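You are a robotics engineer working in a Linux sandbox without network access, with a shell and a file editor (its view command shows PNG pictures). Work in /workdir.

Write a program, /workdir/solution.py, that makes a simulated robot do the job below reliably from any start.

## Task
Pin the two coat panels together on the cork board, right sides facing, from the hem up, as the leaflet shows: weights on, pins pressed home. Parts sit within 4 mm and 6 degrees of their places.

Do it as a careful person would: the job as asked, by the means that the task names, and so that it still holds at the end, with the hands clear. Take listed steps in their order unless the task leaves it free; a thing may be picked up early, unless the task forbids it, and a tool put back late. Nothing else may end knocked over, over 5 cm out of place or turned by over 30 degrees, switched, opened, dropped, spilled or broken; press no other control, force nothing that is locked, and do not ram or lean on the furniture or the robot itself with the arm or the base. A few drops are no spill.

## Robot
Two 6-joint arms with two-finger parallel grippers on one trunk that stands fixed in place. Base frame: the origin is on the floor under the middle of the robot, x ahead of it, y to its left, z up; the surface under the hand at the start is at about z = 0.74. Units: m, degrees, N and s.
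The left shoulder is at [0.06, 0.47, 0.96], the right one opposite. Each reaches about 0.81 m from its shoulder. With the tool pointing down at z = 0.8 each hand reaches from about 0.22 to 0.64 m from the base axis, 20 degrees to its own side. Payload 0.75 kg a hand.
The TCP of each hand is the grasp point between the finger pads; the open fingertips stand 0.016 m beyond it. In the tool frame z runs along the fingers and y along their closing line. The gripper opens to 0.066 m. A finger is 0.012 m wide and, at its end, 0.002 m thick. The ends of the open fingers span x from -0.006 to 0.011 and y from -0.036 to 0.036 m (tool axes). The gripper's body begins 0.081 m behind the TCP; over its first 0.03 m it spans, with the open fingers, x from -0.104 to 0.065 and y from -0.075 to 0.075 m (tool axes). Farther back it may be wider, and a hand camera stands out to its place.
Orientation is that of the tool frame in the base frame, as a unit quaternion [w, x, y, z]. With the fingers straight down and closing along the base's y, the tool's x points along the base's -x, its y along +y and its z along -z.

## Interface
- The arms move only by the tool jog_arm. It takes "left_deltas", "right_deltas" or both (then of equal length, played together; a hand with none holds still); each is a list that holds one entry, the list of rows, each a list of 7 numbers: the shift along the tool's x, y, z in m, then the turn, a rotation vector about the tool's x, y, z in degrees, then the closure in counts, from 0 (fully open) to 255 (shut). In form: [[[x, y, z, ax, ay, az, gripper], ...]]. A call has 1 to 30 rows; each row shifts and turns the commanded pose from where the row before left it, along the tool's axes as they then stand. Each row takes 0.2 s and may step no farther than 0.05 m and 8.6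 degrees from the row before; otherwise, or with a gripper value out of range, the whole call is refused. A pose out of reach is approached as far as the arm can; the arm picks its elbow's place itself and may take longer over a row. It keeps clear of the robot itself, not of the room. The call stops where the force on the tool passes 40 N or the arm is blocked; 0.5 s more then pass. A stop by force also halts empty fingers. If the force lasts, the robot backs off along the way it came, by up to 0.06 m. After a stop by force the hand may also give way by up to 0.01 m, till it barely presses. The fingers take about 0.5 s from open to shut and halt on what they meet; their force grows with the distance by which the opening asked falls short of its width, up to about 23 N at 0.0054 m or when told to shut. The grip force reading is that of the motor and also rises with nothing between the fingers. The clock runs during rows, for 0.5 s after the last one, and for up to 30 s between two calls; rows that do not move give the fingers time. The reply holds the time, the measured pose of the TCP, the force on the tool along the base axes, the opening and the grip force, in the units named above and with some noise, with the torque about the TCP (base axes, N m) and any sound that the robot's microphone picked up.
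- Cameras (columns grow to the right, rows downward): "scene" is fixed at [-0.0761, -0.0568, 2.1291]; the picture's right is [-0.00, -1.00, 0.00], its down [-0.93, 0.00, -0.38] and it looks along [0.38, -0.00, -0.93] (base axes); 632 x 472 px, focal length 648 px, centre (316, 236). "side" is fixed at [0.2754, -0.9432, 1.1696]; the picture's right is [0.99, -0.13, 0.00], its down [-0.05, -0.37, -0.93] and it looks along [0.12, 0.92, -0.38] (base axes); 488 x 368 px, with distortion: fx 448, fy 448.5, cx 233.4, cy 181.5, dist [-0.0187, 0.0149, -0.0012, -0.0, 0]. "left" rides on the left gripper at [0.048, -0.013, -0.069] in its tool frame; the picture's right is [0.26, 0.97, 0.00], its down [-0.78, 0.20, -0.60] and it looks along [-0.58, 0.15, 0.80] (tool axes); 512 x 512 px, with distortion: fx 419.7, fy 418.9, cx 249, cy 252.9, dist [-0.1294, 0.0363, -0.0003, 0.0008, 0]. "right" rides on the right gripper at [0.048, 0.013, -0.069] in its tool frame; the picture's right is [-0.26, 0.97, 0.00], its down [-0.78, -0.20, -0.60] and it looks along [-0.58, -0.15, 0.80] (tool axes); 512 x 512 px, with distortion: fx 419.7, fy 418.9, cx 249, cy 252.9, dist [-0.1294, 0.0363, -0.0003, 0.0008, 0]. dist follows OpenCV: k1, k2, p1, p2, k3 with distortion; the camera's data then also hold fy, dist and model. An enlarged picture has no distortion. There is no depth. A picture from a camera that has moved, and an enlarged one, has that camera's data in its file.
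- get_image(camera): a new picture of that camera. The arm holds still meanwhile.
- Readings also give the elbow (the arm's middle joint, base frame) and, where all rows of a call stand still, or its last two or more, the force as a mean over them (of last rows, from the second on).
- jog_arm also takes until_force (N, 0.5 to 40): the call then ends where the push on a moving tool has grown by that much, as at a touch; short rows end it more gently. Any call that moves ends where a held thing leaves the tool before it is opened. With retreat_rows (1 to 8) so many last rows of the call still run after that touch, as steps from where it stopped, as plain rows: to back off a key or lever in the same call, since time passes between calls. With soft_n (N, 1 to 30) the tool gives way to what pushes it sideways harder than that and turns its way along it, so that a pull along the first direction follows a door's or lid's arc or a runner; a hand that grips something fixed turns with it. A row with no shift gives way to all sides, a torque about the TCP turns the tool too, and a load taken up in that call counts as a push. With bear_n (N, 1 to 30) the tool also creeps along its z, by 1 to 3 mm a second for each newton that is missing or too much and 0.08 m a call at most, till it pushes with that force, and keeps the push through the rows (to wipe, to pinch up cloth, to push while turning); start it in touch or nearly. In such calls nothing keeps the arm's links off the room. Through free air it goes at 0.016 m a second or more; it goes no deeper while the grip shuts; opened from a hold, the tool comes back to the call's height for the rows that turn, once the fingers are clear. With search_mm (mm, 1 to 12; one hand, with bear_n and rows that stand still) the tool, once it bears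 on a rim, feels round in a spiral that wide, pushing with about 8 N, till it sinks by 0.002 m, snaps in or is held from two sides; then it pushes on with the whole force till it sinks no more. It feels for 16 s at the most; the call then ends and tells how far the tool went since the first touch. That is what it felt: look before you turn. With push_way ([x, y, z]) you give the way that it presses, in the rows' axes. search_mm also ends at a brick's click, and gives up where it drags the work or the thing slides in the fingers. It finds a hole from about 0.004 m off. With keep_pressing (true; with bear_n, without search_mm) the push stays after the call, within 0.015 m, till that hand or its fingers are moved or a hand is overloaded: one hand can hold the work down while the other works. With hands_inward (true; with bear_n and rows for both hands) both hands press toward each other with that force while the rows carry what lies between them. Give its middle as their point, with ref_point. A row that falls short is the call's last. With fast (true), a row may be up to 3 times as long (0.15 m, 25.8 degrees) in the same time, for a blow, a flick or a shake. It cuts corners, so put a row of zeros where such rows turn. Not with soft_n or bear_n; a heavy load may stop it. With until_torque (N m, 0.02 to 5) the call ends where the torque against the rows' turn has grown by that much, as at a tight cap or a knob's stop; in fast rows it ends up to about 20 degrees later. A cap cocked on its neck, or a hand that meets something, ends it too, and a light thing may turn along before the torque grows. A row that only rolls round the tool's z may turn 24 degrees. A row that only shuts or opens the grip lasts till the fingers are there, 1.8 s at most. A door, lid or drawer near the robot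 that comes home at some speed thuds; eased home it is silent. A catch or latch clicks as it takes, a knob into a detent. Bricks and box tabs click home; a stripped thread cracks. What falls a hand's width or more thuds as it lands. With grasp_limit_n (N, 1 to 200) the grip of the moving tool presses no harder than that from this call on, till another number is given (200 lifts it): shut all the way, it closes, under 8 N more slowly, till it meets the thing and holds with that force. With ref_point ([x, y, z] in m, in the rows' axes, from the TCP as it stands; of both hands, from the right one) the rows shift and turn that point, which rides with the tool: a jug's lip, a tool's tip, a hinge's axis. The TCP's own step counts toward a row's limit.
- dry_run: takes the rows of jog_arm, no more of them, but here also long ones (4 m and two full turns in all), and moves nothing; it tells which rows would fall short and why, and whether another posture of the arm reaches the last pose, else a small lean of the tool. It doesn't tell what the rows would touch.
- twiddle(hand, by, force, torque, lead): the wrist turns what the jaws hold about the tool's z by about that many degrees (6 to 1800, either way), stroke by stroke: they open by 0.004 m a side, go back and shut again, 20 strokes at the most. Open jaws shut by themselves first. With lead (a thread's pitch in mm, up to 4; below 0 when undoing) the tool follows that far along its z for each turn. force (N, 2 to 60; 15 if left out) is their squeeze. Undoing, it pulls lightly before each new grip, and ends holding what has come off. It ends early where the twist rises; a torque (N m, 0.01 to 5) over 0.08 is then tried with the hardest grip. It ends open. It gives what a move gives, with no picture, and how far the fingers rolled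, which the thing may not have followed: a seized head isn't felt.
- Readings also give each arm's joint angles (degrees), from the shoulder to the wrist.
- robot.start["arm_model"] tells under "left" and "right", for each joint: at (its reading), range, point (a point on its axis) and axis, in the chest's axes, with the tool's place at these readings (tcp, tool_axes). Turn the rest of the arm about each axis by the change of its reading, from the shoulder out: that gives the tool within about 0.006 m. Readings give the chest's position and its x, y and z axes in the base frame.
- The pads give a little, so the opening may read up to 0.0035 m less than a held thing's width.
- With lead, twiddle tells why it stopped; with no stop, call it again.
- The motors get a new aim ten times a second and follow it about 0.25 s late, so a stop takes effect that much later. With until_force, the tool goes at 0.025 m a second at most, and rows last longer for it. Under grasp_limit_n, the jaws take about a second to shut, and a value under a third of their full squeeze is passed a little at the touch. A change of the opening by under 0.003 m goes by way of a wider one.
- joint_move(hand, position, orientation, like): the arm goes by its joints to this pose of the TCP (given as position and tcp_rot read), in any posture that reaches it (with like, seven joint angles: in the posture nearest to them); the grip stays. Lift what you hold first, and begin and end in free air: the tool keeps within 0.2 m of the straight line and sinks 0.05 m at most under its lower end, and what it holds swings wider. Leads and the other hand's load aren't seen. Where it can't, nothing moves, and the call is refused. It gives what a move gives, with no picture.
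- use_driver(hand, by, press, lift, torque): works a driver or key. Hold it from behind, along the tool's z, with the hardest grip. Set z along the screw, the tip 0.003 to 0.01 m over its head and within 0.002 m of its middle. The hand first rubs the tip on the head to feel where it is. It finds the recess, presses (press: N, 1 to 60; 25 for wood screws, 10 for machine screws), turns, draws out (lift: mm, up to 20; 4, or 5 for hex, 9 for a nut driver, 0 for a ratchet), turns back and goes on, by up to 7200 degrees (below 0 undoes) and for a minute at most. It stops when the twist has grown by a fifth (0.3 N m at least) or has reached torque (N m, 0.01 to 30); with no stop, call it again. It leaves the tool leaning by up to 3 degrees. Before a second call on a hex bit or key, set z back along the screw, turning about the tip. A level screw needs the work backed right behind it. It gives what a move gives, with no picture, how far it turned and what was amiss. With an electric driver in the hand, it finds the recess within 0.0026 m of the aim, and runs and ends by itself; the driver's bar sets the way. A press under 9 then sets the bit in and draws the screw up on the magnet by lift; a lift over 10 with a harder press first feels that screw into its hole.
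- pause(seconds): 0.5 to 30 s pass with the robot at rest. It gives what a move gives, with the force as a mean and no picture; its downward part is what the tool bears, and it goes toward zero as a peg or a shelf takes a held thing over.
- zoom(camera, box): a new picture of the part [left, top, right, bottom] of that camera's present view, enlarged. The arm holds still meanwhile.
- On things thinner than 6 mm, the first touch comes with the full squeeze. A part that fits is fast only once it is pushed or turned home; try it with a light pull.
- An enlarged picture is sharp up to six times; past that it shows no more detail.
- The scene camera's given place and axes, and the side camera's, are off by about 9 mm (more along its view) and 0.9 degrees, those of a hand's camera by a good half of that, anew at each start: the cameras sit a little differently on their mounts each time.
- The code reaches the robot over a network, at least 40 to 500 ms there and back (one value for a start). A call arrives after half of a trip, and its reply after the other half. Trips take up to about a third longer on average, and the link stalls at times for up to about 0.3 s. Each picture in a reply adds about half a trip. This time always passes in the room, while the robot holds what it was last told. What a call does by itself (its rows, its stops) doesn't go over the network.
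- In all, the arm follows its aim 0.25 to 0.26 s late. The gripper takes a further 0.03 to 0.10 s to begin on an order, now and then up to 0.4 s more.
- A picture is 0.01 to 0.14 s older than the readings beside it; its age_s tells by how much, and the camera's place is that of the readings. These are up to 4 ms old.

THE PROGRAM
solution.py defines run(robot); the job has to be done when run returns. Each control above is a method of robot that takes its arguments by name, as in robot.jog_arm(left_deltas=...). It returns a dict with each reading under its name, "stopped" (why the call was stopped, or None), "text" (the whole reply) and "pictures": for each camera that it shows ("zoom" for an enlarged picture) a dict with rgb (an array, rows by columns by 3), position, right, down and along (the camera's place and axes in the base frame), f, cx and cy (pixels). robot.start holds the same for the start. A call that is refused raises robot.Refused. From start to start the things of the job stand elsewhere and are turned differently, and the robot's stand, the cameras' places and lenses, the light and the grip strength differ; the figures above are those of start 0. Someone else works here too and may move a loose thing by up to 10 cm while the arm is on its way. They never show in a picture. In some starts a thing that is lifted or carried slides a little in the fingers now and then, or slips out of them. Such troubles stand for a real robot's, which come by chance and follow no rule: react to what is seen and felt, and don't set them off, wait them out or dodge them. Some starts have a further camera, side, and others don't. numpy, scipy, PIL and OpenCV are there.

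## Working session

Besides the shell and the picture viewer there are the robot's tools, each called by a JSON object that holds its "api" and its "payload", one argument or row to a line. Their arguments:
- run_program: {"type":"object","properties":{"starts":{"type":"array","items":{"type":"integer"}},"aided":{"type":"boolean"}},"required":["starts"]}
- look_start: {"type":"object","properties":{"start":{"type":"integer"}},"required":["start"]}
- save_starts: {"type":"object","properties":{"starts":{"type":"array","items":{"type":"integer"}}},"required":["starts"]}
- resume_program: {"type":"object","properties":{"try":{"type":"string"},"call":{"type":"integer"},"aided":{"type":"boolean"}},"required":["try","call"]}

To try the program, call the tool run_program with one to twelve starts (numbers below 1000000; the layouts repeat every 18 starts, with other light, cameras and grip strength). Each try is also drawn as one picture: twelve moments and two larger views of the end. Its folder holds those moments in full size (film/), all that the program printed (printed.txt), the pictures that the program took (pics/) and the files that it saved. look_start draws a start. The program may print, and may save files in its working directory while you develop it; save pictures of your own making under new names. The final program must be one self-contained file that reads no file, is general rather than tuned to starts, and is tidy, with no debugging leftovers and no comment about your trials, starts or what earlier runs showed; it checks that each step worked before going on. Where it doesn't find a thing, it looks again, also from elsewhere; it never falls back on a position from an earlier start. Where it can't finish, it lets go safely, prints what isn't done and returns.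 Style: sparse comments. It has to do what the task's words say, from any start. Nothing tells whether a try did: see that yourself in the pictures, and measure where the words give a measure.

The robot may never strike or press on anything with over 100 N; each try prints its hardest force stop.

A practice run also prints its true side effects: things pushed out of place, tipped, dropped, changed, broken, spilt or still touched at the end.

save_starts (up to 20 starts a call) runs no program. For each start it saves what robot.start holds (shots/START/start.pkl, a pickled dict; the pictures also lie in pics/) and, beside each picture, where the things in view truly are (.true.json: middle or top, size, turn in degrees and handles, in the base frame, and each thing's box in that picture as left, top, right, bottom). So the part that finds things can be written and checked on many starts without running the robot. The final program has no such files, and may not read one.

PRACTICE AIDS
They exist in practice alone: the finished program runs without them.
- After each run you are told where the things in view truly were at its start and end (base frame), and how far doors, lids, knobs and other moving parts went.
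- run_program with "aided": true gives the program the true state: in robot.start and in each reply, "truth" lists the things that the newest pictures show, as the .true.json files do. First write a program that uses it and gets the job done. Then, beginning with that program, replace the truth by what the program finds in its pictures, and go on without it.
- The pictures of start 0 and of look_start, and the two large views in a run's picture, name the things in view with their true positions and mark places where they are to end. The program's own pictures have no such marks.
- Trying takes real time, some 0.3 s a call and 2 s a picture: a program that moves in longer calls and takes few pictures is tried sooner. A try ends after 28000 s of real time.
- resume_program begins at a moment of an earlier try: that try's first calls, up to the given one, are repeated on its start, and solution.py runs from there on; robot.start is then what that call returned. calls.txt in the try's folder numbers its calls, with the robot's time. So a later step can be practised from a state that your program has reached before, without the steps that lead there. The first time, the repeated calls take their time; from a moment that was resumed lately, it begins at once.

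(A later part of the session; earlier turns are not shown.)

```bash
cd /workdir && cat src/i_pins.py
```

```text
    def lookout(self, arm, tool, point):
        """(cost, posture) of the best place for the other hand's camera to look across one hand's work."""
        other, room, options = self.arms[arm is self.left], self.room(*self.loose), [(np.inf, None)]
        busy, hand = apply(tool, np.concatenate(hand_points(0.02))[::2]), np.concatenate(hand_points(FULL_OPENING))[::2]
        for across, tilt, distance in product(range(40, 141, 10), range(12, 61, 8), mm(190, 220, 250, 290, 340)):
            turn = lean(heading(tool[:3, 2]) + across * arm.side, tilt)
            pose = placing(other.mount[:3, 3], point - distance * turn @ other.gaze, turn)
            q = other.solve(pose)
            if q is not None and norm(apply(pose, hand)[:, None, :2] - busy[:, :2]).min() > 0.025:
                hidden = room.cast(lift(circle(point, 0.004), point[2] + 0.001), -turn @ other.gaze) < distance
                options.append((strain(q) + ((across - 90) / 30) ** 2 + ((tilt - 30) / 15) ** 2 + distance / 0.1
                                + 5 * hidden.mean(), q))
        return min(options, key=lambda option: option[0])

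    def two_views(self, arm, mouth):
        """Pictures of a hole from both hands, set against its rim; the working hand's comes last."""
        other = self.arms[arm is self.left]
        other.grip(FULL_OPENING)
        self.travel(other, *cheapest([self.lookout(arm, arm.pose, mouth)], "watch the pin"))
        other.rest()
        around = np.concatenate([lift(circle(mouth, 0.011), mouth[2] + z) for z in (-0.002, 0.042)])
        views = other.photo(around), arm.photo(around)
        views[0].hidden, views[1].hidden = views[0].hidden + views[1].hidden, []
        for view in views:
            off = find_hole(view, mouth)
            self.unsure |= off is None or norm(off) > 0.0009
            view.pose = shifted(view.pose, 0 if off is None else -off)
        return views

    def sight(self, arm, pin, hold, mouth):
        """How a pin is held and how far the hand is off, seen from two sides against the hole."""
        views, room = self.two_views(arm, mouth), self.room(pin)
        error = (views[1].pose - arm.camera_at(arm.q))[:3, 3]
        hand = shifted(arm.pose, error)
        guess = pin.pose = hand @ inv(hold); case('sight', views, room, pin)  # DBG
        pin.pose = pin.refine(views, room, hand @ inv(hold), IN_HAND, (0, -8, 8))
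        log('sight', show(inv(guess) @ pin.pose), 'point', (apply(pin.pose, pin.point) - mouth) * 1000, 'axis', np.degrees(pin.pose[:2, 2]))  # DBG
        for v, n in zip(views, 'ab'): drawn(v, pin, pin.pose, n, lift(circle(mouth, HOLE_RADIUS), mouth[2]))  # DBG
        if not (arm.gripping and any(pin.shown(view, room, pin.pose) for view in views)):
            raise Failure(f"the {pin.name} slipped")
        return inv(pin.pose) @ hand, error

    def press(self, arm, tool, point):
        """Leads a point of the tool straight down to its place in a pose and presses, till a pin snaps home."""
        def miss():
            return apply(arm.pose, point) - apply(tool, point)

        def stroke(way, bias):
            for start, end in zip(STROKE, STROKE[1:]):
                heights, forces, limits = np.linspace(start, end, 5)[1:].T
                going = arm.sink([shifted(tool, bias + z * Z) for z in heights], forces, way)
                log('   press', forces[-1], miss() * 1000, arm.read('force'))  # DBG
                if not going or self.rig.snapped or not -0.0025 < miss()[2] < limits[-1]:
                    break
                bias = bias - 0.4 * lift(miss())
            return self.rig.snapped or miss()[2] < STROKE[-1, 2]

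        for attempt in range(14):
            hover = (STROKE[0, 0] + 0.003 * (attempt == 0)) * Z
            way = arm.poise(shifted(tool, arm.bias + hover))
            off = miss() - hover
            log('   poise', off * 1000)  # DBG
            if norm(off) > 0.012:
                raise Failure(f"the {arm.name} arm does not follow its aim")
            if attempt and norm(off[:2]) < 0.00065 + 0.00005 * attempt:
                if stroke(way, arm.bias - off * Z):
                    return arm.rest()
                break
            arm.bias = np.clip(arm.bias - max(0.7 / (1 + attempt / 2), 0.4) * off, -0.005, 0.005)
        arm.glide(shifted(arm.pose, 0.008 * Z), shifted(tool, HOVER), step=0.004, free=False)
        raise Miss("the pin does not go into its hole")

    def insert(self, arm, pin, seat, hold, mouth):
        for tries_left in (3, 2, 1, 0):
            hold, error = self.sight(arm, pin, hold, mouth)
            self.only(arm)
            try:
                return self.press(arm, shifted(seat @ hold, -error), apply(inv(hold), pin.point))
            except Miss:
                self.unsure = True
                if not tries_left:
                    raise

    def thumb(self, pin, seat):
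        """Presses a pin that stands in its hole home with the shut fingertips."""
        room, top, options = self.room(pin), apply(seat, -pin.foot), []
        for arm, tilt, turn in product(self.arms, (15, 30, 42, 52), (-20, 0, 20)):
            tool = placing(TIP_CORNERS[1], top, lean(arm.bearing(top) + turn, tilt))
            options.append((arm.access(tool, lead_in(tool))[0] + crowding(room, tool, 0) + (tilt / 50) ** 2, arm, tool))
        arm, tool = cheapest(options, "press the pin home")
        self.only(arm)
        arm.grip(0.03)
        self.approach(arm, tool, rise=lead_in(tool))
        self.check_pin(arm, pin, seat)
        arm.grip(0)
        self.press(arm, tool, TIP_CORNERS[1])
        arm.glide(shifted(arm.pose, lead_in(tool)))
        arm.grip(0.03)
        if self.check_pin(arm, pin, seat) > 0.0003 and not self.rig.snapped:
            raise Failure(f"the {pin.name} does not go home")

    def check_pin(self, arm, pin, seat):
        """Looks at a pin in its hole; returns how far it stands above its seat."""
        pin.pose, pin.creases = seat, (4, 5, 8)
        view, room = self.close_up(arm, pin, 0.003), self.room(pin)
        case('check', [view], room, pin)  # DBG
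        pin.pose = pin.refine([view], room, seat, IN_HOLE)
        drawn(view, pin, pin.pose, 'end')  # DBG
        log('PIN', len(self.placed) - 1, (pin.pose - seat)[:3, 3] * 1000, np.degrees(pin.pose[:2, 2]))  # DBG
        if not pin.shown(view, room, pin.pose):
            raise Failure(f"the {pin.name} does not stand in its hole")
        return (pin.pose - seat)[2, 3]

    def pin_seat(self, index):
        return self.board @ frame(HOLES[index] + 2 * THICK * Z - Pin.foot)

    def bring_pin(self, index):
        if self.unsure or index < 3:
            self.check_panels(self.panels)
            self.arrange(self.panels, mm(1.4, 1.6), index)
        self.unsure, seat = False, self.pin_seat(index)
        mouth = apply(self.narrow.pose, HOLES[index] + THICK / 2 * Z)
        arm, pin, hold = self.fetch(Pin(PIN_COLOURS[index]), seat)
        # The needle has to find both the panels' holes and the one in the cork.
        aim = shifted(seat, 0.4 * lift(mouth - seat[:3, 3]))
        aim, = cheapest([self.seating(arm, self.room(pin), aim, pin.width, hold)], f"set the {pin.name}")
        self.approach(arm, shifted(aim @ hold, 0.004 * Z), pin, rise=0.025 * Z)
        arm.glide(shifted(aim @ hold, HOVER))
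        self.rig.snapped = False
        self.insert(arm, pin, aim, hold, mouth)
        self.let_go(arm, 0.005)
        self.check_pin(arm, pin, seat)
        return pin

    def set_pin(self, index):
        pin = self.standing(Pin(PIN_COLOURS[index]), self.pin_seat(index), 0.005) or self.bring_pin(index)
        if not self.rig.snapped:
            self.thumb(pin, self.pin_seat(index))
        pin.pose, self.rig.snapped = self.pin_seat(index), False
        self.loose.remove(pin)
        self.placed.append(pin)

    def clear(self):
        """Puts back what the hands hold and takes them out of the way."""
        for arm in sorted(self.arms, key=lambda arm: arm.berth is not None):
            if arm.berth is None:
                arm.release(SLACK * bool(arm.closure < 255))
            if arm.pose[2, 3] < 0.06:
                arm.glide(shifted(arm.pose, 0.03 * Z))
            elif arm.pose[2, 2] > -0.45:
                arm.glide(shifted(arm.pose, 0.06 * arm.side * Y))
            if arm.berth is not None and arm.gripping:
                self.shunned.append(arm.berth)
                self.put_back(arm)
            arm.release(0)
            self.park(arm)

    def review(self):
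        """Finds the weights afresh."""
        self.placed = [thing for thing in self.placed if isinstance(thing, Pin)]
        self.recover()

    def recover(self):
        self.clear()
        self.look_round()

    def attempt(self, step):
        """Does a step, looking round afresh after each failure; tells whether it was done."""
        for failures in range(9):
            try:
                if failures and self.board is not None:
                    self.recover()
                step()
                return True
            except (Failure, self.rig.robot.Refused, ValueError, cv2.error) as failure:
                print(f"Setback: {failure}.")
                log('FAILURE', failure, '' if isinstance(failure, Failure) else traceback.format_exc()); truth(self, True)  # DBG
        return False

    def steps(self):
        yield "find the kit", self.survey
        for arm in self.arms:
            yield f"calibrate the {arm.name} arm", partial(self.calibrate, arm)
        yield "free the pins", self.free_pins
        for index, panel in enumerate(self.panels):
            yield f"lay the {panel.name}", partial(self.lay_panel, index)
        for index, ring in enumerate(RINGS):
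            yield f"set weight {index + 1}", partial(self.set_weight, ring, 0.0025)
        for index in range(len(HOLES)):
            yield f"set pin {index + 1}", partial(self.set_pin, index)
        yield "look the work over", self.review
        for index, ring in enumerate(RINGS):
            yield f"check weight {index + 1}", partial(self.set_weight, ring, 0.0033)


def run(robot):
    job = Job(robot)
    steps = list(job.steps())
    while steps and job.attempt(steps[0][1]):
        steps.pop(0)
    job.attempt(job.clear)
    print("Not done: " + ", ".join(name for name, _ in steps) + "." if steps else "The panels are pinned together.")
```

```bash
cd /workdir && cat src/d_vision.py src/e_room.py
```

```text
# ---------------------------------------------------------------- seeing

TEXEL = 0.0005
DRAWS = np.r_[np.zeros((1, 6)), np.random.default_rng(0).normal(size=(400, 6)) * np.linspace(0.2, 1.2, 400)[:, None]]
ON_TABLE = np.array([0.02, 0.02, 1e-5, 1e-5, 1e-5, 0.2])


def plane(low, high, step, z):
    xs, ys = (np.arange(a, b + step / 2, step) for a, b in zip(low[:2], high[:2]))
    return lift(np.stack(np.meshgrid(xs, ys, indexing="ij"), -1), z)


def mosaic(views, points):
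    """The colours of a raster of points as the views show them, and where any does."""
    total, weight = np.zeros(points.shape, np.float32), np.zeros(points.shape[:2], np.float32)
    step = norm(points[0, 1] - points[0, 0])
    for view in views:
        rows, columns = np.nonzero(view.shows(view.project(points[::8, ::8]), -30))
        if len(rows):
            part = tuple(slice(max(8 * i.min() - 8, 0), 8 * i.max() + 9) for i in (rows, columns))
            pixels = view.project(points[part])
            w = np.clip(np.minimum(pixels, view.size - 1 - pixels).min(-1), 0, 40) * view.clear(pixels)
            smooth = blur(view.rgb, max(0.3, 0.4 * step / view.pixel_size(points[part]).min()))
            total[part] += sample(smooth, pixels) * w[..., None]
            weight[part] += w
    return total / np.maximum(weight, 1e-6)[..., None], weight > 0


def excerpt(views, spot, half, step=0.0004):
    """One small view of a spot, pieced together from enlarged pictures of the same camera."""
    pose = views[0].pose
    local = apply(inv(pose), spot)
    rgb, seen = mosaic(views, apply(pose, plane(local - half, local + half, step, local[2]).transpose(1, 0, 2)))
    cx, cy = (half - local[:2]) / step + 0.5
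    view = View(dict(zip(("right", "down", "along", "position"), pose[:3].T), rgb=rgb, f=local[2] / step, cx=cx, cy=cy))
    view.mask = seen.astype(np.float32)
    return view


def detail(rgb, mask, limit):
    """Fine contrast, free of lighting, within a mask."""
    mask = cv2.erode(mask.astype(np.uint8), np.ones((5, 5))).astype(np.float32)
    level = np.log(rgb.mean(2) + 8) * mask
    fine, coarse = (blur(level, s) / (blur(mask, s) + 1e-4) for s in (0.8, 4))
    return np.clip(fine - coarse, -limit, limit) * mask, mask


class Pattern:
    """A flat texture whose patches can be found again in pictures."""

    def __init__(self, texture, cells, green):
        self.texture, self.green = texture, green
        self.cells = np.array([(i, j) for i in cells[0] for j in cells[1]])
        self.places = lift(self.cells * TEXEL)

    def match(self, view, pose, reach, least=0.45, half=16):
        """The patches that were found, and their pixels."""
        world = apply(pose, lift(self.cells * TEXEL))
        steepness = np.maximum(unit(view.pose[:3, 3] - world)[:, 2], 1e-3)
        chosen = np.nonzero(view.clear(view.project(world)) & (view.pixel_size(world) / steepness < 0.0016))[0]
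        found, places, r = [], [], int(reach / TEXEL)
        if len(chosen):
            low, high = self.cells[chosen].min(0) - r - half, self.cells[chosen].max(0) + r + half
            rgb, mask = mosaic([view], apply(pose, plane(low * TEXEL, high * TEXEL, TEXEL, 0)))
            if self.green:
                mask &= greenness(blur(rgb, 1.5)) > 0.025
            image, mask = detail(rgb, mask, 0.06 if self.green else 0.25)
            for k in chosen:
                (i, j), (a, b) = self.cells[k] - low, self.cells[k] + np.array(self.texture.shape) // 2
                if mask[i - half:i + half, j - half:j + half].mean() < 0.75:
                    continue
                score = cv2.matchTemplate(image[i - r - half:i + r + half + 1, j - r - half:j + r + half + 1],
                                          self.texture[a - half:a + half + 1, b - half:b + half + 1],
                                          cv2.TM_CCOEFF_NORMED)
                u, v = np.unravel_index(score.argmax(), score.shape)
                if score[u, v] > least and 0 < min(u, v) and max(u, v) < 2 * r:
                    found.append(k)
                    places.append(self.cells[k] - r + peaks(np.array([score[:, v], score[u]]))[0])
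        return np.array(found, int), view.project(apply(pose, lift(np.reshape(places, (-1, 2)) * TEXEL)))


def grid_pattern():
    n, (a, b) = round(GRID / TEXEL), np.round(MAT[2] / TEXEL).astype(int)
    lines = np.zeros((2 * a + 1, 2 * b + 1), np.float32)
    lines[n:-n:n, n:-n] = lines[n:-n, n:-n:n] = 1
    return Pattern(blur(lines, 1) - blur(lines, 4), (range(n - a, a, n), range(n - b, b, n)), True)


def cork_pattern(views, board):
    rgb, seen = mosaic(views, apply(board, plane(BOARD[0], BOARD[2], TEXEL, 0)))
    return Pattern(detail(rgb, seen, 0.25)[0], (range(-260, 313, 38), range(-170, 171, 34)), False)


def camera_from(sightings, guess, prior, sigma):
    """A camera's pose from (view, points, pixels); also the inlier count and covariance."""
    def residuals(x):
        return np.concatenate([(v.project(p, twisted(prior, x)) - px).ravel() for v, p, px in sightings]) / 0.4

    x, misfit, covariance = fit(residuals, twist_between(prior, guess), sigma)
    return twisted(prior, x), int((norm(misfit.reshape(-1, 2)) < 3).sum()), covariance


def consistent(view, points, pixels):
    """Which matches on one plane agree with each other."""
    if len(points) < 8:
        return np.zeros(len(points), bool)
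    seen = view.ground(pixels, points[0, 2])
    inliers = cv2.findHomography(points[:, :2] * 1000, seen[:, :2] * 1000, cv2.RANSAC, 1.0)[1]
    return np.zeros(len(points), bool) if inliers is None else inliers.ravel() > 0


def find_shape(likeness, points, polygon, yaws, border=0.008):
    """Best (score, pose) of a polygon on a raster that is 1 on the thing and 0 off it."""
    step = norm(points[0, 1] - points[0, 0])
    n = int((norm(polygon).max() + border) / step) + 2
    padded = cv2.copyMakeBorder(likeness.astype(np.float32), n, n, n, n, cv2.BORDER_CONSTANT, value=0)
    best = -1, None
    for yaw in yaws:
        shape = np.zeros((2 * n + 1, 2 * n + 1), np.float32)
        corners = (polygon @ rot(Z, yaw)[:2, :2].T / step + n)[:, ::-1]
        cv2.fillPoly(shape, [np.round(corners * 16).astype(np.int32)], 1, shift=4)
        ring = cv2.dilate(shape, np.ones((3, 3)), iterations=int(border / step)) - shape
        score = cv2.matchTemplate(padded, shape / shape.sum() - 0.6 * ring / ring.sum(), cv2.TM_CCORR)
        at = np.unravel_index(score.argmax(), score.shape)
        if score[at] > best[0]:
            best = score[at], frame(points[at], rot(Z, yaw))
    return best


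def edges(view, points, normals, tangents, reach):
    """Going outward across an outline: the first clear edge's pixel, its normal, and if there is one."""
    middle = view.project(points)
    along = view.project(points + tangents) - middle
    across = unit(np.c_[along[:, 1], -along[:, 0]])
    scale = ((view.project(points + 1e-4 * normals) - middle) * across).sum(1) / 1e-4
    across *= np.sign(scale)[:, None]
    span = np.maximum(abs(scale) * reach, 2.5)
    steps = np.arange(-np.ceil(span.max()) - 2, np.ceil(span.max()) + 2.1, 0.5)
    lines = middle[:, None] + across[:, None] * steps[:, None]
    colours = np.mean([sample(view.soft, lines + k * along[:, None]) for k in np.linspace(-1, 1, 7)], 0)
    strength = norm(np.gradient(colours, axis=1)) * 2 / (colours.mean(2) + 40)
    strength[abs(steps) > span[:, None] + 1] = 0
    inner = strength[:, 1:-1]
    crest = (inner >= strength[:, :-2]) & (inner > strength[:, 2:]) & (abs(steps[1:-1]) <= span[:, None])
    crest &= inner > np.maximum(0.4 * (inner * crest).max(1, keepdims=True), 0.035)
    first = crest.argmax(1)
    offset = steps[first] + 0.5 * peaks(strength[np.arange(len(first))[:, None], first[:, None] + np.arange(3)])[0]
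    pixels = middle + across * offset[:, None]
    return pixels, across, crest.any(1) & view.clear(pixels)


def trace(views, outline, pose, sigma, reaches, prior=None):
    """Fits a thing's outline to the edges in the views, with doubts sigma along its own axes.

    Returns the pose and the share of the visible outline that fits.
    """
    prior = pose if prior is None else prior
    x = twist_between(np.eye(4), inv(prior) @ pose)
    for reach in reaches:
        found, visible = [], 0
        for view in views:
            points, normals, tangents, slack = outline(apply(inv(pose), view.pose[:3, 3]), reach, pose)
            keep = view.clear(view.project(apply(pose, points)))
            if keep.sum() > 2:
                world, turn = apply(pose, points[keep]), pose[:3, :3].T
                pixels, across, good = edges(view, world, normals[keep] @ turn, tangents[keep] @ turn, reach)
                noise = np.hypot(0.3, slack[keep] / view.pixel_size(world))
                found.append((view, points[keep][good], pixels[good], (across / noise[:, None])[good]))
                visible += keep.sum()
        if sum(len(f[1]) for f in found) < 8:
            return pose, 0.0

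        def residuals(t):
            at = prior @ twisted(np.eye(4), t)
            return np.concatenate([((v.project(apply(at, p)) - px) * n).sum(1) for v, p, px, n in found])

        x, misfit, _ = fit(residuals, x, sigma, rounds=5)
        pose, share = prior @ twisted(np.eye(4), x), (abs(misfit) < 2.5).sum() / visible
    return pose, share


def retrace(views, outline, guess, sigma, enough=0.8):
    """Traces ever more widely, then from beginnings round the guess, till the outline fits: (pose, share)."""
    spread = np.minimum(sigma, np.repeat([0.002, 0.02], 3))
    beginnings = [(guess, mm(6, 3, 1.5, 1)[skip:]) for skip in (2, 1, 0)]
    beginnings += [(guess @ twisted(np.eye(4), draw * spread), mm(2.4, 1.5, 1)) for draw in DRAWS[-16:]]
    found = []
    for pose, reaches in beginnings:
        pose, share = trace(views, outline, pose, sigma, reaches, guess)
        strayed = norm(twist_between(np.eye(4), inv(guess) @ pose) / sigma)
        found.append((share - 0.02 * strayed, pose))
        if found[-1][0] > enough:
            break
    return trace(views, outline, max(found, key=lambda f: f[0])[1], sigma, mm(1), guess)


def find_hole(view, mouth):
    """How far a hole seems to lie from its place, across the line of sight; None if it is not clear."""
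    rim, inward = rims([np.zeros(3)], HOLE_RADIUS, 24)
    outline = rim, inward, 0.0002 * np.cross(Z, inward), np.full(len(rim), 0.0001)
    places = mouth + plane(mm(-4, -4), mm(4, 4), 0.00015, 0).reshape(-1, 1, 3) @ view.pose[:3, :3].T
    along = doubled(view.project(mouth + rim + outline[2]) - view.project(mouth + rim))
    edged = -np.tensordot(sample(view.grain(0.0002 / view.pixel_size(mouth)), view.project(places + rim)), along) / len(rim)
    within, around = (np.log(sample(view.soft, view.project(places + k * rim))[..., 2] + 30).mean(1) for k in (0.6, 1.5))
    place = places[np.argmax(edged + around - within), 0]
    hole, share = trace([view], lambda *_: outline, frame(place), np.repeat([0.001, 1e-5], 3), mm(0.8, 0.4))
    ray = unit(mouth - view.pose[:3, 3])
    log('   hole', share, np.cross(ray, np.cross(hole[:3, 3] - mouth, ray)) * 1000)  # DBG
    return np.cross(ray, np.cross(hole[:3, 3] - mouth, ray)) if share > 0.6 else None


def board_outline(eye, reach, pose):
    points, normals = walk(BOARD, 0.008)
    slack = np.where(((eye - points) * normals).sum(1) > 0, 0.002, 0.0004)
    if reach < 0.0045:
        dots, inward = rims(DOTS, 0.0049, 12)
        points, normals, slack = np.r_[points, dots], np.r_[normals, -inward], np.r_[slack, [0.00015] * len(dots)]
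    return points, normals, np.cross(Z, normals) * np.clip(4 * slack, 0, 0.003)[:, None], slack


def drab(colours):
    return (norm(unit(colours) - WRONG_SIDE) < 0.03) & (colours[..., 1] > 70)


class Panel:
    def __init__(self, name, polygon, face_down):
        self.name, self.polygon, self.face_down = name, polygon, face_down
        self.seat = frame(Z * THICK * (face_down + 0.5))
        self.pose = self.cover = None
        self.relaid = 0
        moments = cv2.moments((polygon * 1000).astype(np.float32))
        self.centre = mm(moments["m10"], moments["m01"], 0) / moments["m00"]
        x = np.arange(-0.138, 0.145, 0.005)
        self.inside = lift([np.c_[x, np.array([k, 1 - k]) @ self.sides(x)] for k in (0.08, 0.36, 0.64, 0.92)])

    def belied(self, views, pose):
        """Whether the cloth's wrong side would be up in this pose, but its colour is not seen."""
        return (pose[2, 2] > 0) == self.face_down and drab(mosaic(views, apply(pose, self.inside))[0]).mean() < 0.4

    def outline(self, eye, reach, pose):
        points, normals = walk(self.polygon, 0.004)
        top = np.sign(eye[2]) * THICK / 2
        wall = np.clip((unit(eye - points) * normals).sum(1), 0, 1)
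        points[:, 2] = np.where(wall > 0, 0, top)
        slack = 0.00025 + wall * THICK / 2
        if reach < 0.0025:
            rim, inward = rims(HOLES, HOLE_RADIUS, 12)
            points, normals = np.r_[points, lift(rim, top)], np.r_[normals, inward]
            slack = np.r_[slack, [0.0001] * len(rim)]
        keep = np.ones(len(points), bool)
        if self.cover is not None and self.cover.pose is not None:
            keep = outside(self.cover.polygon, apply(inv(self.cover.pose) @ pose, points)) > reach + 0.001
        tangents = np.cross(Z, normals) * np.where(slack > 0.0002, 0.0018, 0.0003)[:, None]
        return points[keep], normals[keep], tangents[keep], slack[keep]

    def corners(self, margin=0.0):
        points, normals = walk(self.polygon, 0.01)
        return apply(self.pose, points + margin * normals)

    def sides(self, x):
        """Where the two long edges are at this distance along the panel."""
        return np.array([np.interp(x, *edge.T) for edge in
                         (self.polygon[:len(SEAM_EDGE)], self.polygon[len(SEAM_EDGE):][::-1])])

    def boxes(self):
        cuts = np.linspace(self.polygon[:, 0].min(), self.polygon[:, 0].max(), 9)
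        return [box(self.pose, (a, min(self.sides(a)[0], self.sides(b)[0]), -THICK / 2),
                    (b, max(self.sides(a)[1], self.sides(b)[1]), THICK / 2)) for a, b in zip(cuts, cuts[1:])]

    def grasps(self, side, depth):
        """Ways to hold the panel by its edges from one side: (cost, place, width, tool pose)."""
        flip = np.eye(3) if side > 0 else rot(X, 180)
        for x in np.arange(-0.08, 0.061, 0.02):
            edges = self.sides(x)
            slopes = np.degrees(np.arctan((self.sides(x + 0.005) - self.sides(x - 0.005)) / 0.01))
            if np.ptp(edges) < FULL_OPENING - 0.006:
                for turn in (0, 180):
                    for tilt in (-36, -20, 0, 20, 32, 42, 50):
                        rotation = lean(side * slopes.mean() + turn, tilt)
                        tool = frame(rotation=flip) @ reaching(flip @ (x, edges.mean(), 0), rotation, depth)
                        cost = ((x - self.centre[0]) / 0.06) ** 2 + (np.ptp(slopes) / 15) ** 2 + (tilt / 60) ** 2
                        yield cost, x, np.ptp(edges), tool


class Overhead:
    """The fixed camera, set against the mat."""

    def __init__(self, rig):
        self.rig = rig
        self.lens = View(rig.robot.start["pictures"]["scene"])
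        self.grid = grid_pattern()
        self.arms = []

    def picture(self, box=None):
        view = self.rig.picture("scene", box)
        view.pose = self.lens.pose
        view.hidden = [piece for arm in self.arms for piece in arm.silhouettes()]
        return view

    def look(self, points, times=5.0):
        """Enlarged pictures that together show all the points."""
        pixels = self.lens.project(np.reshape(points, (-1, 3)))
        pixels, size = pixels[self.lens.shows(pixels)], self.lens.size / times - 8

        def strips(part, axis):
            if not len(part):
                return []
            along = part[:, axis] - part[:, axis].min()
            index = (along * (along.max() // size[axis] + 1) / (along.max() + 1e-6)).astype(int)
            return [part[index == k] for k in np.unique(index)]

        tiles = min(([tile for strip in strips(pixels, a) for tile in strips(strip, 1 - a)] for a in (0, 1)), key=len)
        return [self.picture(zoom_box(self.lens, np.r_[tile - 4, tile + 4], self.lens.size[0] / 6)) for tile in tiles]

    def find_mat(self):
        """Sets the camera against the mat; returns the mat's pose in the base frame and close views."""
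        view = self.rig.picture("scene")
        points = plane((0.05, -0.85), (1.0, 0.85), 0.005, MAT_ABOVE_FLOOR)
        green = (greenness(mosaic([view], points)[0]) > 0.04).astype(np.uint8)
        green = cv2.morphologyEx(cv2.morphologyEx(green, cv2.MORPH_OPEN, np.ones((3, 3))),
                                 cv2.MORPH_CLOSE, np.ones((9, 9)))
        score, mat = find_shape(green, points, MAT, np.arange(-30, 30.1, 1), 0.016)
        if score < 0.3:
            raise Failure("the mat is not in sight")
        rim, normals = walk(MAT, 0.008)
        outline = rim, -normals, 0.003 * np.cross(Z, normals), np.full(len(rim), 0.002)
        view.soft = np.dstack([100 + 1000 * np.clip(greenness(view.soft), 0.01, 0.065)] * 3)
        sloping = trace([view], lambda *_: outline, mat, [0.02] * 6, (0.02, 0.01, 0.006))[0]
        self.lens.pose = prior = inv(sloping) @ view.given
        views, grid = self.look(plane(*WORK_AREA, 0.005, 0), 4.0), self.grid
        for reach in (0.008, 0.004, 0.002):
            matches = [(v, *grid.match(v, np.eye(4), reach, 0.35, 18)) for v in views]
            self.lens.pose, count, _ = camera_from([(v, grid.places[k], px) for v, k, px in matches],
                                                   self.lens.pose, prior, [0.02] * 6)
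            for v in views:
                v.pose = self.lens.pose
        found = np.concatenate([k for _, k, _ in matches])
        log('mat', count, len(found), show(inv(prior) @ self.lens.pose))  # DBG
        if count < max(80, 0.75 * len(found)):
            raise Failure("the mat's grid is not clear")
        # The printed lines are not quite evenly spaced.
        off = np.concatenate([v.ground(px, 0) for v, _, px in matches]) - grid.places[found]
        for axis in (0, 1):
            for line in np.unique(grid.cells[:, axis]):
                on = (grid.cells[found, axis] == line) & (norm(off) < 0.001)
                if on.sum() > 2:
                    grid.places[grid.cells[:, axis] == line, axis] += np.median(off[on, axis])
        mat = view.given @ inv(self.lens.pose)
        return frame(lift(mat[:3, 3], MAT_ABOVE_FLOOR), rot(Z, heading(mat[:, 0]))), views


def find_board(views):
    points = plane(MAT[0] - 0.12, MAT[2] + 0.12, 0.004, CORK)
    rgb = mosaic(views, points)[0]
    cork = (greenness(rgb) < -0.09) & (rgb[..., 2] < 0.8 * rgb[..., 1])
    return find_shape(cork, points, BOARD, np.arange(-60, 61, 2))[1]


def find_panel(views, panel):
    """Rough poses of a panel, either way up, best first."""
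    coarse = plane(*WORK_AREA, 0.003, CORK)
    rgb, on_mat = mosaic(views, coarse)[0], (abs(coarse[..., :2]) < MAT[2]).all(-1)
    white = np.percentile(rgb[on_mat, 2], 98.5)

    def pale(colours):
        return np.clip((colours[..., 2] / white - 0.6) / 0.25, 0, 1)

    options = []
    for flip, colour in zip((np.eye(3), rot(X, 180)), (drab, pale) if panel.face_down else (pale, drab)):
        cloth = np.maximum(panel.polygon, (HEM_BAND if colour is pale else -1, -1)) @ flip[:2, :2]
        pose = find_shape(colour(rgb) * np.where(on_mat, 1, 0.7), coarse, cloth, np.arange(0, 360, 3))[1]
        corners = apply(pose, lift(cloth))
        fine = plane(corners.min(0) - 0.03, corners.max(0) + 0.03, 0.001, CORK)
        score, pose = find_shape(colour(blur(mosaic(views, fine)[0], 1)), fine, cloth,
                                 heading(pose[:, 0]) + np.arange(-3, 3.1, 0.5), 0.004)
        options.append((-score, pose @ frame(rotation=flip)))
    return [pose for _, pose in ranked(options)]


# ---------------------------------------------------------------- obstacles

def box(pose, low, high, rounding=0.0):
    low, high = np.array(low, float), np.array(high, float)
    return inv(pose @ frame((low + high) / 2)), (high - low) / 2 - rounding, rounding


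def slab(pose, polygon, top, bottom=-0.1):
    return box(pose, [*polygon.min(0)[:2], bottom], [*polygon.max(0)[:2], top])


class Room:
    """Rounded boxes to keep clear of."""

    def __init__(self, boxes):
        self.poses, self.halves, self.roundings = (np.array(part) for part in zip(*boxes))

    def gaps(self, points):
        beyond = abs(np.einsum("bij,pj->pbi", self.poses[:, :3, :3], points) + self.poses[:, :3, 3]) - self.halves
        return (norm(np.maximum(beyond, 0)) + np.minimum(beyond.max(-1), 0) - self.roundings).min(1)

    def gap(self, points):
        return self.gaps(points).min()

    def cast(self, points, ways):
        """How far rays go before they meet a box."""
        local = np.einsum("bij,pj->pbi", self.poses[:, :3, :3], points) + self.poses[:, :3, 3]
        way = np.einsum("bij,pj->pbi", self.poses[:, :3, :3], np.atleast_2d(ways)) + 1e-9
        size = (self.halves + self.roundings[:, None]) * np.sign(way)
        enter, leave = np.maximum((-size - local) / way, 0).max(-1), ((size - local) / way).min(-1)
        return np.where(enter < leave, enter, np.inf).min(1)

    def floor(self, points):
        """The height of what lies under each point."""
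        return np.maximum(0.05 - self.cast(lift(points, 0.05), -Z), TABLE)

    def resting(self, panel, pose):
        """The pose that a panel takes when it sinks on what is under it."""
        points, middle = apply(pose, panel.inside.reshape(-1, 3)), apply(pose, panel.centre)
        a, b, height = linprog(Z, -lift(points - middle, 1.0), -self.floor(points), bounds=(-0.5, 0.5)).x
        normal = unit(np.array([-a, -b, 1])) * np.sign(pose[2, 2])
        return placing(panel.centre, lift(middle, height + THICK / 2), swing(pose[:3, 2], normal) @ pose[:3, :3])


def furniture(board, stand):
    here = np.eye(4)
    boxes = [slab(here, 3 * MAT, TABLE), slab(here, MAT, 0), slab(here, BLOCK, BLOCK_TOP),
             slab(here, LEAFLET, 0.28), slab(here, rectangle(0.22, 0.6, 0.3, 0.8), 0.1),
             slab(stand, rectangle(-0.5, BENCH_EDGE, -2, 2), BENCH_TOP, -1),
             slab(board, BOARD, 0), slab(board, RAIL, RAIL_TOP)]
    boxes += [slab(here, rest, REST_TOP) for rest in RESTS]
    return boxes + [slab(board, circle(stop, STOP_RADIUS), RAIL_TOP) for stop in STOPS]


def crowding(room, pose, opening, rise=0.03 * Z):
    """Grows as the hand comes near things on its way to a pose; infinite if it would hit them."""
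    fingers, body = (apply(pose, points) for points in hand_points(opening))
    above = fingers[:, 2] - fingers[:, 2].min()
    near = room.gaps(fingers)
    wanted = np.minimum(0.004, above + 0.0005)
    way = min(room.gap(fingers + unit(rise) * up) for up in (0.004, 0.009, 0.016))
    lack = max((wanted - near).max(), 0.003 - way, (0.012 - room.gap(np.r_[body, body + rise])) / 3, 0)
    return np.inf if lack > 0.0037 or near.min() < -0.0006 else (lack / 0.0018) ** 2
```

```bash
cd /workdir && cat src/dbg.py exp/full.py off.py tmp/ed.py build.sh S L R; cat tmp/t2.py
```

```text
import time, pickle, traceback
np.set_printoptions(precision=2, suppress=True, linewidth=220)
LOG = open('log.txt', 'w'); T0 = time.time(); NC = [0]
def log(*a): print('[%d %.0f/%.0f]' % (NC[0], time.time() - T0, time.process_time()), *[round(float(v), 3) if isinstance(v, (float, np.floating)) else v for v in a], file=LOG, flush=True)
def show(T): return '%s %s' % ((T[:3, 3] * 1000).round(1), np.degrees(turn_of(T)).round(1))
_call = Rig.call
def call(self, control, **k):
    NC[0] += 1
    try: r = _call(self, control, **k)
    except Exception as e:
        NC[0] -= 1; log('REFUSED', control, e); raise
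    if r.get('stopped'): log('STOPPED', control, r['stopped'][:75])
    extra = [l for l in r['text'].split('\n') if 'clock' in r and not l.startswith(('clock', 'left_', 'right_', 'chest', 'left joints', 'right joints', 'stops so far'))]
    if extra and not r.get('stopped'): log('NOTE', control, extra)
    if r.get('truth'): self.truth = r['truth']
    return r
Rig.call = call
def side(job, P, k=6):
    if 'side' not in job.rig.robot.start['pictures']: return
    v = View(job.rig.robot.start['pictures']['side']); v.pose = job.right.stand @ inv(job.right.shoulder) @ v.given
    job.rig.picture('side', zoom_box(v, v.project(np.array([P])), v.size[0] / k))
def armstate(a, goal=None):
    log('  ', a.name[0], *(('miss', ((apply(a.pose, TIP) - apply(goal, TIP)) * 1000).round(1), round(float(np.degrees(norm(twist_between(goal, a.pose)[3:]))), 1)) if goal is not None else (a.q.round(),)), 'F', np.round(a.read('force')).astype(int), 'o', round(a.opening * 1000, 1))
VERBOSE = False
def overlay(view, pts, name, k=1):
    img = cv2.resize(view.rgb, None, fx=k, fy=k, interpolation=cv2.INTER_CUBIC)
    for p in view.project(pts): cv2.circle(img, tuple(np.round((p + .5) * k - .5).astype(int).tolist()), 1, (0, 255, 255), -1)
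    cv2.imwrite('k%03d_%s.png' % (NC[0], name), np.clip(img[..., ::-1], 0, 255).astype(np.uint8))
def keep(job, arm, panel, name):
    pts = np.r_[panel.corners(), apply(panel.pose, HOLES)]
    overlay(arm.photo(), pts, name)
def drawn(view, thing, pose, name, more=np.zeros((0, 3))):
    overlay(view, np.r_[apply(pose, thing.contour(apply(inv(pose), view.pose[:3, 3]))[0]), more], name)
class _P(pickle.Pickler):
    def persistent_id(s, o):
        if o is s.robot: return 'robot'
        if isinstance(o, type) and globals().get(o.__name__) is o and o.__module__ == Rig.__module__: return o.__name__
def dump(job, name, what=None):
    with open(name + '.pkl', 'wb') as f:
        p = _P(f); p.robot = job.rig.robot; p.dump((job if what is None else what, NC[0]))
    log('dump', name)
def load(robot, path):
    u = pickle.Unpickler(open(path, 'rb')); u.persistent_load = lambda n: robot if n == 'robot' else globals()[n]
    job, NC[0] = u.load(); return job
def truth(job, everything=False):
    """true places relative to the nominal board, in mm"""
    T = job.rig.call('get_image', camera='scene').get('truth')
    if not T: return
    T = T if isinstance(T, list) else T.get('things', T)
    mat = lift(np.round(((job.right.shoulder @ inv(job.right.stand))[:3, 3] - (.44, .01, 0)) / .05) * .05 + (.44, .01, 0), .752); out = []
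    for t in T:
        c = np.array(t['centre']) - mat; n = t['name']
        if 'pinning' in n: out.append('board %s %.0f' % (c[:2] * 1000, t['yaw'] + 90))
        elif 'panel' in n: out.append('%s %s %.0f/%d' % (n.split()[1], (c * 1000).round().astype(int), t['yaw'] + 90, t['tilt']))
        elif 'tilt' in t and 'kit' not in n and (everything or abs(c[1]) < .1):
            d = min((c - h for h in (RINGS if 'weight' in n else HOLES)), key=norm) if abs(c[1]) < .1 else c
            out.append('%s%s/%d' % (n[0], (d * 1000).round().astype(int), t['tilt']))
    log('TRUTH', ' '.join(out))
_load = load
def load(robot, path):
    job = _load(robot, path)
    if not hasattr(job, 'snapped'):
        job.panels = job.wide, job.narrow; job.shunned = []; job.snapped = None
        for a in job.arms: a.gaze = a.mount[:3, :3] @ unit(np.array([0, -0.3, 1]))
    for a in job.arms: a.__dict__.setdefault('skew', np.zeros(3))
    return job

def case(name, views, room, thing, more=None):
    packed = [dict(rgb=v.rgb.astype(np.uint8), f=v.f, c=v.c, dist=v.dist, pose=v.pose, hidden=v.hidden) for v in views]
    pickle.dump((packed, room.__dict__, type(thing).__name__, getattr(thing, "colour", (thing.name, more)), thing.pose), open('c%03d_%s.pkl' % (NC[0], name), 'wb'))
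_init = Failure.__init__
def init(self, *a): log('RAISED', *a); _init(self, *a)
Failure.__init__ = init
FROM, UNTIL = None, 99
def run(robot):
    job, first = (load(robot, '/workdir/runs/%s/step%d.pkl' % FROM), FROM[1] + 1) if FROM else (Job(robot), 0)
    go(job, first)
def go(job, first):
    for k, (name, step) in list(enumerate(job.steps()))[first:UNTIL + 1]:
        ok = job.attempt(step); log('STEP', k, name, ok, 'clock', job.rig.reading['clock'])
        if not ok: break
        pass
        dump(job, 'step%d' % k)
    job.attempt(job.clear); truth(job, True); log('END', ok, 'snaps', job.rig.snaps)
"""offline helpers"""
import glob, json, os, pickle, sys
import numpy as np
from PIL import Image
src = ''.join(open(f).read() for f in sorted(glob.glob('/workdir/src/[a-z]_*.py')))
open('/workdir/tmp/lib.py', 'w').write(src)
exec(compile(src, '/workdir/tmp/lib.py', 'exec'))
np.set_printoptions(precision=2, suppress=True, linewidth=220)
def log(*a): print(*[round(float(v), 3) if isinstance(v, (float, np.floating)) else v for v in a])
def show(T): return '%s %s' % ((T[:3, 3] * 1000).round(1), np.degrees(turn_of(T)).round(1))
def keep(*a, **k): pass
def pic(f):
    d = json.load(open(f[:-4] + '.json')); d['rgb'] = np.array(Image.open(f).convert('RGB')); return d
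class Replay:
    def __init__(s, run):
        s.files = [f for f in sorted(glob.glob(run + '/pics/*.png')) if '/000_' not in f]
        s.robot = s; s.start = {'pictures': {'scene': pic(run + '/pics/000_scene.png')}}
    def picture(s, cam, box=None): return View(pic(s.files.pop(0)))
def save(name, img, k=1):
    im = Image.fromarray(np.clip(img, 0, 255).astype(np.uint8))
    if k != 1: im = im.resize((int(im.width * k), int(im.height * k)), Image.BICUBIC)
    im.save('/workdir/tmp/' + name)
def dots(view, pts, k=1, img=None, col=(0, 255, 255), r=1):
    img = cv2.resize(view.rgb, None, fx=k, fy=k, interpolation=cv2.INTER_CUBIC) if img is None else img
    for p in view.project(pts):
        cv2.circle(img, tuple(np.round(((p + .5) * k - .5)).astype(int).tolist()), r, col, -1)
    return img
def tile(ims, cols):
    h = max(i.shape[0] for i in ims); w = max(i.shape[1] for i in ims)
    M = np.zeros((h * ((len(ims) + cols - 1) // cols), w * cols, 3), np.float32)
    for k, i in enumerate(ims): M[k // cols * h:k // cols * h + i.shape[0], k % cols * w:k % cols * w + i.shape[1]] = i
    return M
def unpickle(path):
    u = pickle.Unpickler(open('/workdir/runs/' + path, 'rb')); u.persistent_load = lambda n: None if n == 'robot' else globals()[n]
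    return u.load()[0]

def case(*a): pass
Arm.skew = np.zeros(3)
def uncase(path):
    packed, r, kind, colour, pose = pickle.load(open(path, 'rb')); views = []
    for d in packed:
        v = View(dict(rgb=d['rgb'], f=1, cx=0, cy=0, right=X, down=Y, along=Z, position=X)); d.pop('rgb'); v.__dict__.update(d); views.append(v)
    room = Room.__new__(Room); room.__dict__.update(r)
    return views, room, globals()[kind](colour, pose)

class FakeRobot:
    Refused = KeyError
    def __init__(s, run):
        s.files = [f for f in sorted(glob.glob('/workdir/runs/' + run + '/pics/*.png')) if '/000_' not in f]
        s.start = {'pictures': {'scene': pic('/workdir/runs/' + run + '/pics/000_scene.png')}}
    def get_image(s, camera): return dict(text='', pictures={camera: pic(s.files.pop(0))})
    def zoom(s, camera, box): return dict(text='', pictures={'zoom': pic(s.files.pop(0))})
def first_views(run):
    o = Overhead(Rig(FakeRobot(run))); return o.find_mat()[1]
def views_at(run, call, job):
    """the run of overhead zooms that ends at this call"""
    d = '/workdir/runs/' + run
    L = [l.split() for l in open(d + '/calls.txt') if l[0].isdigit()]
    fs = sorted((f for f in glob.glob(d + '/pics/*.png') if '/000_' not in f), key=lambda f: int(os.path.basename(f).split('_')[0]))
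    at = dict(zip([int(l[0]) for l in L if l[-1] in ('zoom', 'get_image')], fs)); out = []
    g = MAT_COLOUR / np.median(job.rig.mat_colours['scene'][:9], 0)
    while call in at and 'zoom' in at[call]:
        v = View(pic(at[call]), g); call -= 1
        if norm((v.given - job.overhead.lens.given)[:3, 3]) > .01: break
        v.pose = job.overhead.lens.pose; out.append(v)
    return out[::-1]
def sub(f, a, b):
    s = open('/workdir/src/'+f).read(); assert s.count(a) == 1, (f, a, s.count(a)); open('/workdir/src/'+f,'w').write(s.replace(a, b))
def cut(f, a, b, new):
    """replaces from a up to (not including) b"""
    s = open('/workdir/src/'+f).read(); i = s.index(a); j = s.index(b, i + 1) if b else len(s)
    open('/workdir/src/'+f,'w').write(s[:i] + new + s[j:])
#!/bin/bash
# usage: build.sh [experiment.py]  -> debug build with the experiment's run() last
cd /workdir; cat src/[a-z]_*.py src/dbg.py $1 > solution.py; python3 -m py_compile solution.py
#!/bin/bash
# S runprefix : short summary of each try
for d in /workdir/runs/$1*; do echo "== $(basename $d)"; grep -A12 Traceback $d/printed.txt | tail -6
grep -E "${2:-FAILURE|STOPPED|END}" $d/log.txt | tr -s ' ' | sed -E 's/\[ /[/g; s/ \]/]/g' | cut -c1-170
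grep STEP $d/log.txt | sed -E 's/^\[([0-9]+) ([0-9]+)\/[0-9]+\] STEP ([0-9]+).*/\3:\1@\2/' | xargs
grep TRUTH $d/log.txt | tail -1 | tr -s ' ' | sed -E 's/\[ /[/g; s/ \]/]/g'; done
#!/bin/bash
# L [regex to show] [run dir glob] : latest log
d=$(ls -d /workdir/runs/${2:-}* | tail -1); tail -8 $d/printed.txt
if [ -n "$1" ]; then grep -E "$1" $d/log.txt; else grep -vE "\] +(fix|cheapest|shown|seen|board|dump|[lr] miss|NOTE|hole|press [035].0) " $d/log.txt; fi | tr -s ' ' | sed -E 's/^\[([0-9]+) [0-9\/]+\]/\1/; s/\[ /[/g; s/ \]/]/g' | cut -c1-330
#!/bin/bash
# R run from to [exclude regex]
awk -F'[][ ]' -v a=$2 -v b=$3 '$2>=a && $2<=b' /workdir/runs/$1/log.txt | grep -vE "\] +(${4:-fix|cheapest|seen|board|dump})" | tr -s ' ' | sed -E 's/^\[([0-9]+) [0-9\/]+\]/\1/; s/\[ /[/g; s/ \]/]/g' | cut -c1-${W:-170}
import glob,re,numpy as np
rows=[]
for d in sorted(glob.glob('/workdir/runs/0[456]*')):
    try: L=open(d+'/log.txt').read().split('\n')
    except: continue
    n={'left':0,'right':0}
    for l in L:
        if 'STEP 2' in l: break
        if '] fix ' in l and 'doubt' in l:
            a=l.split('] fix ')[1].split()[0]; v=[float(x) for x in re.findall(r'-?\d+\.?\d*',l.split('] fix ')[1])]
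            n[a]+=1
            s=np.linalg.norm(np.r_[v[10:13],np.radians(v[13:16])*100])
            rows.append((d.split('/')[-1],a,n[a],v[:6],v[6:9],v[9],round(s,1)))
print(len(rows), len({r[:2] for r in rows}))
for k in range(1,12):
    s=np.array([(r[5],r[6]) for r in rows if r[2]==k and '116' not in r[0]])
    if len(s): print(k,len(s),np.percentile(s[:,0],[0,50,100]),np.percentile(s[:,1],[50,90,99,100]).round(1))
for r in rows:
    if r[6]>2.5*r[5]+2.5 and '116' not in r[0] or r[3][2]<23: print(r)
```

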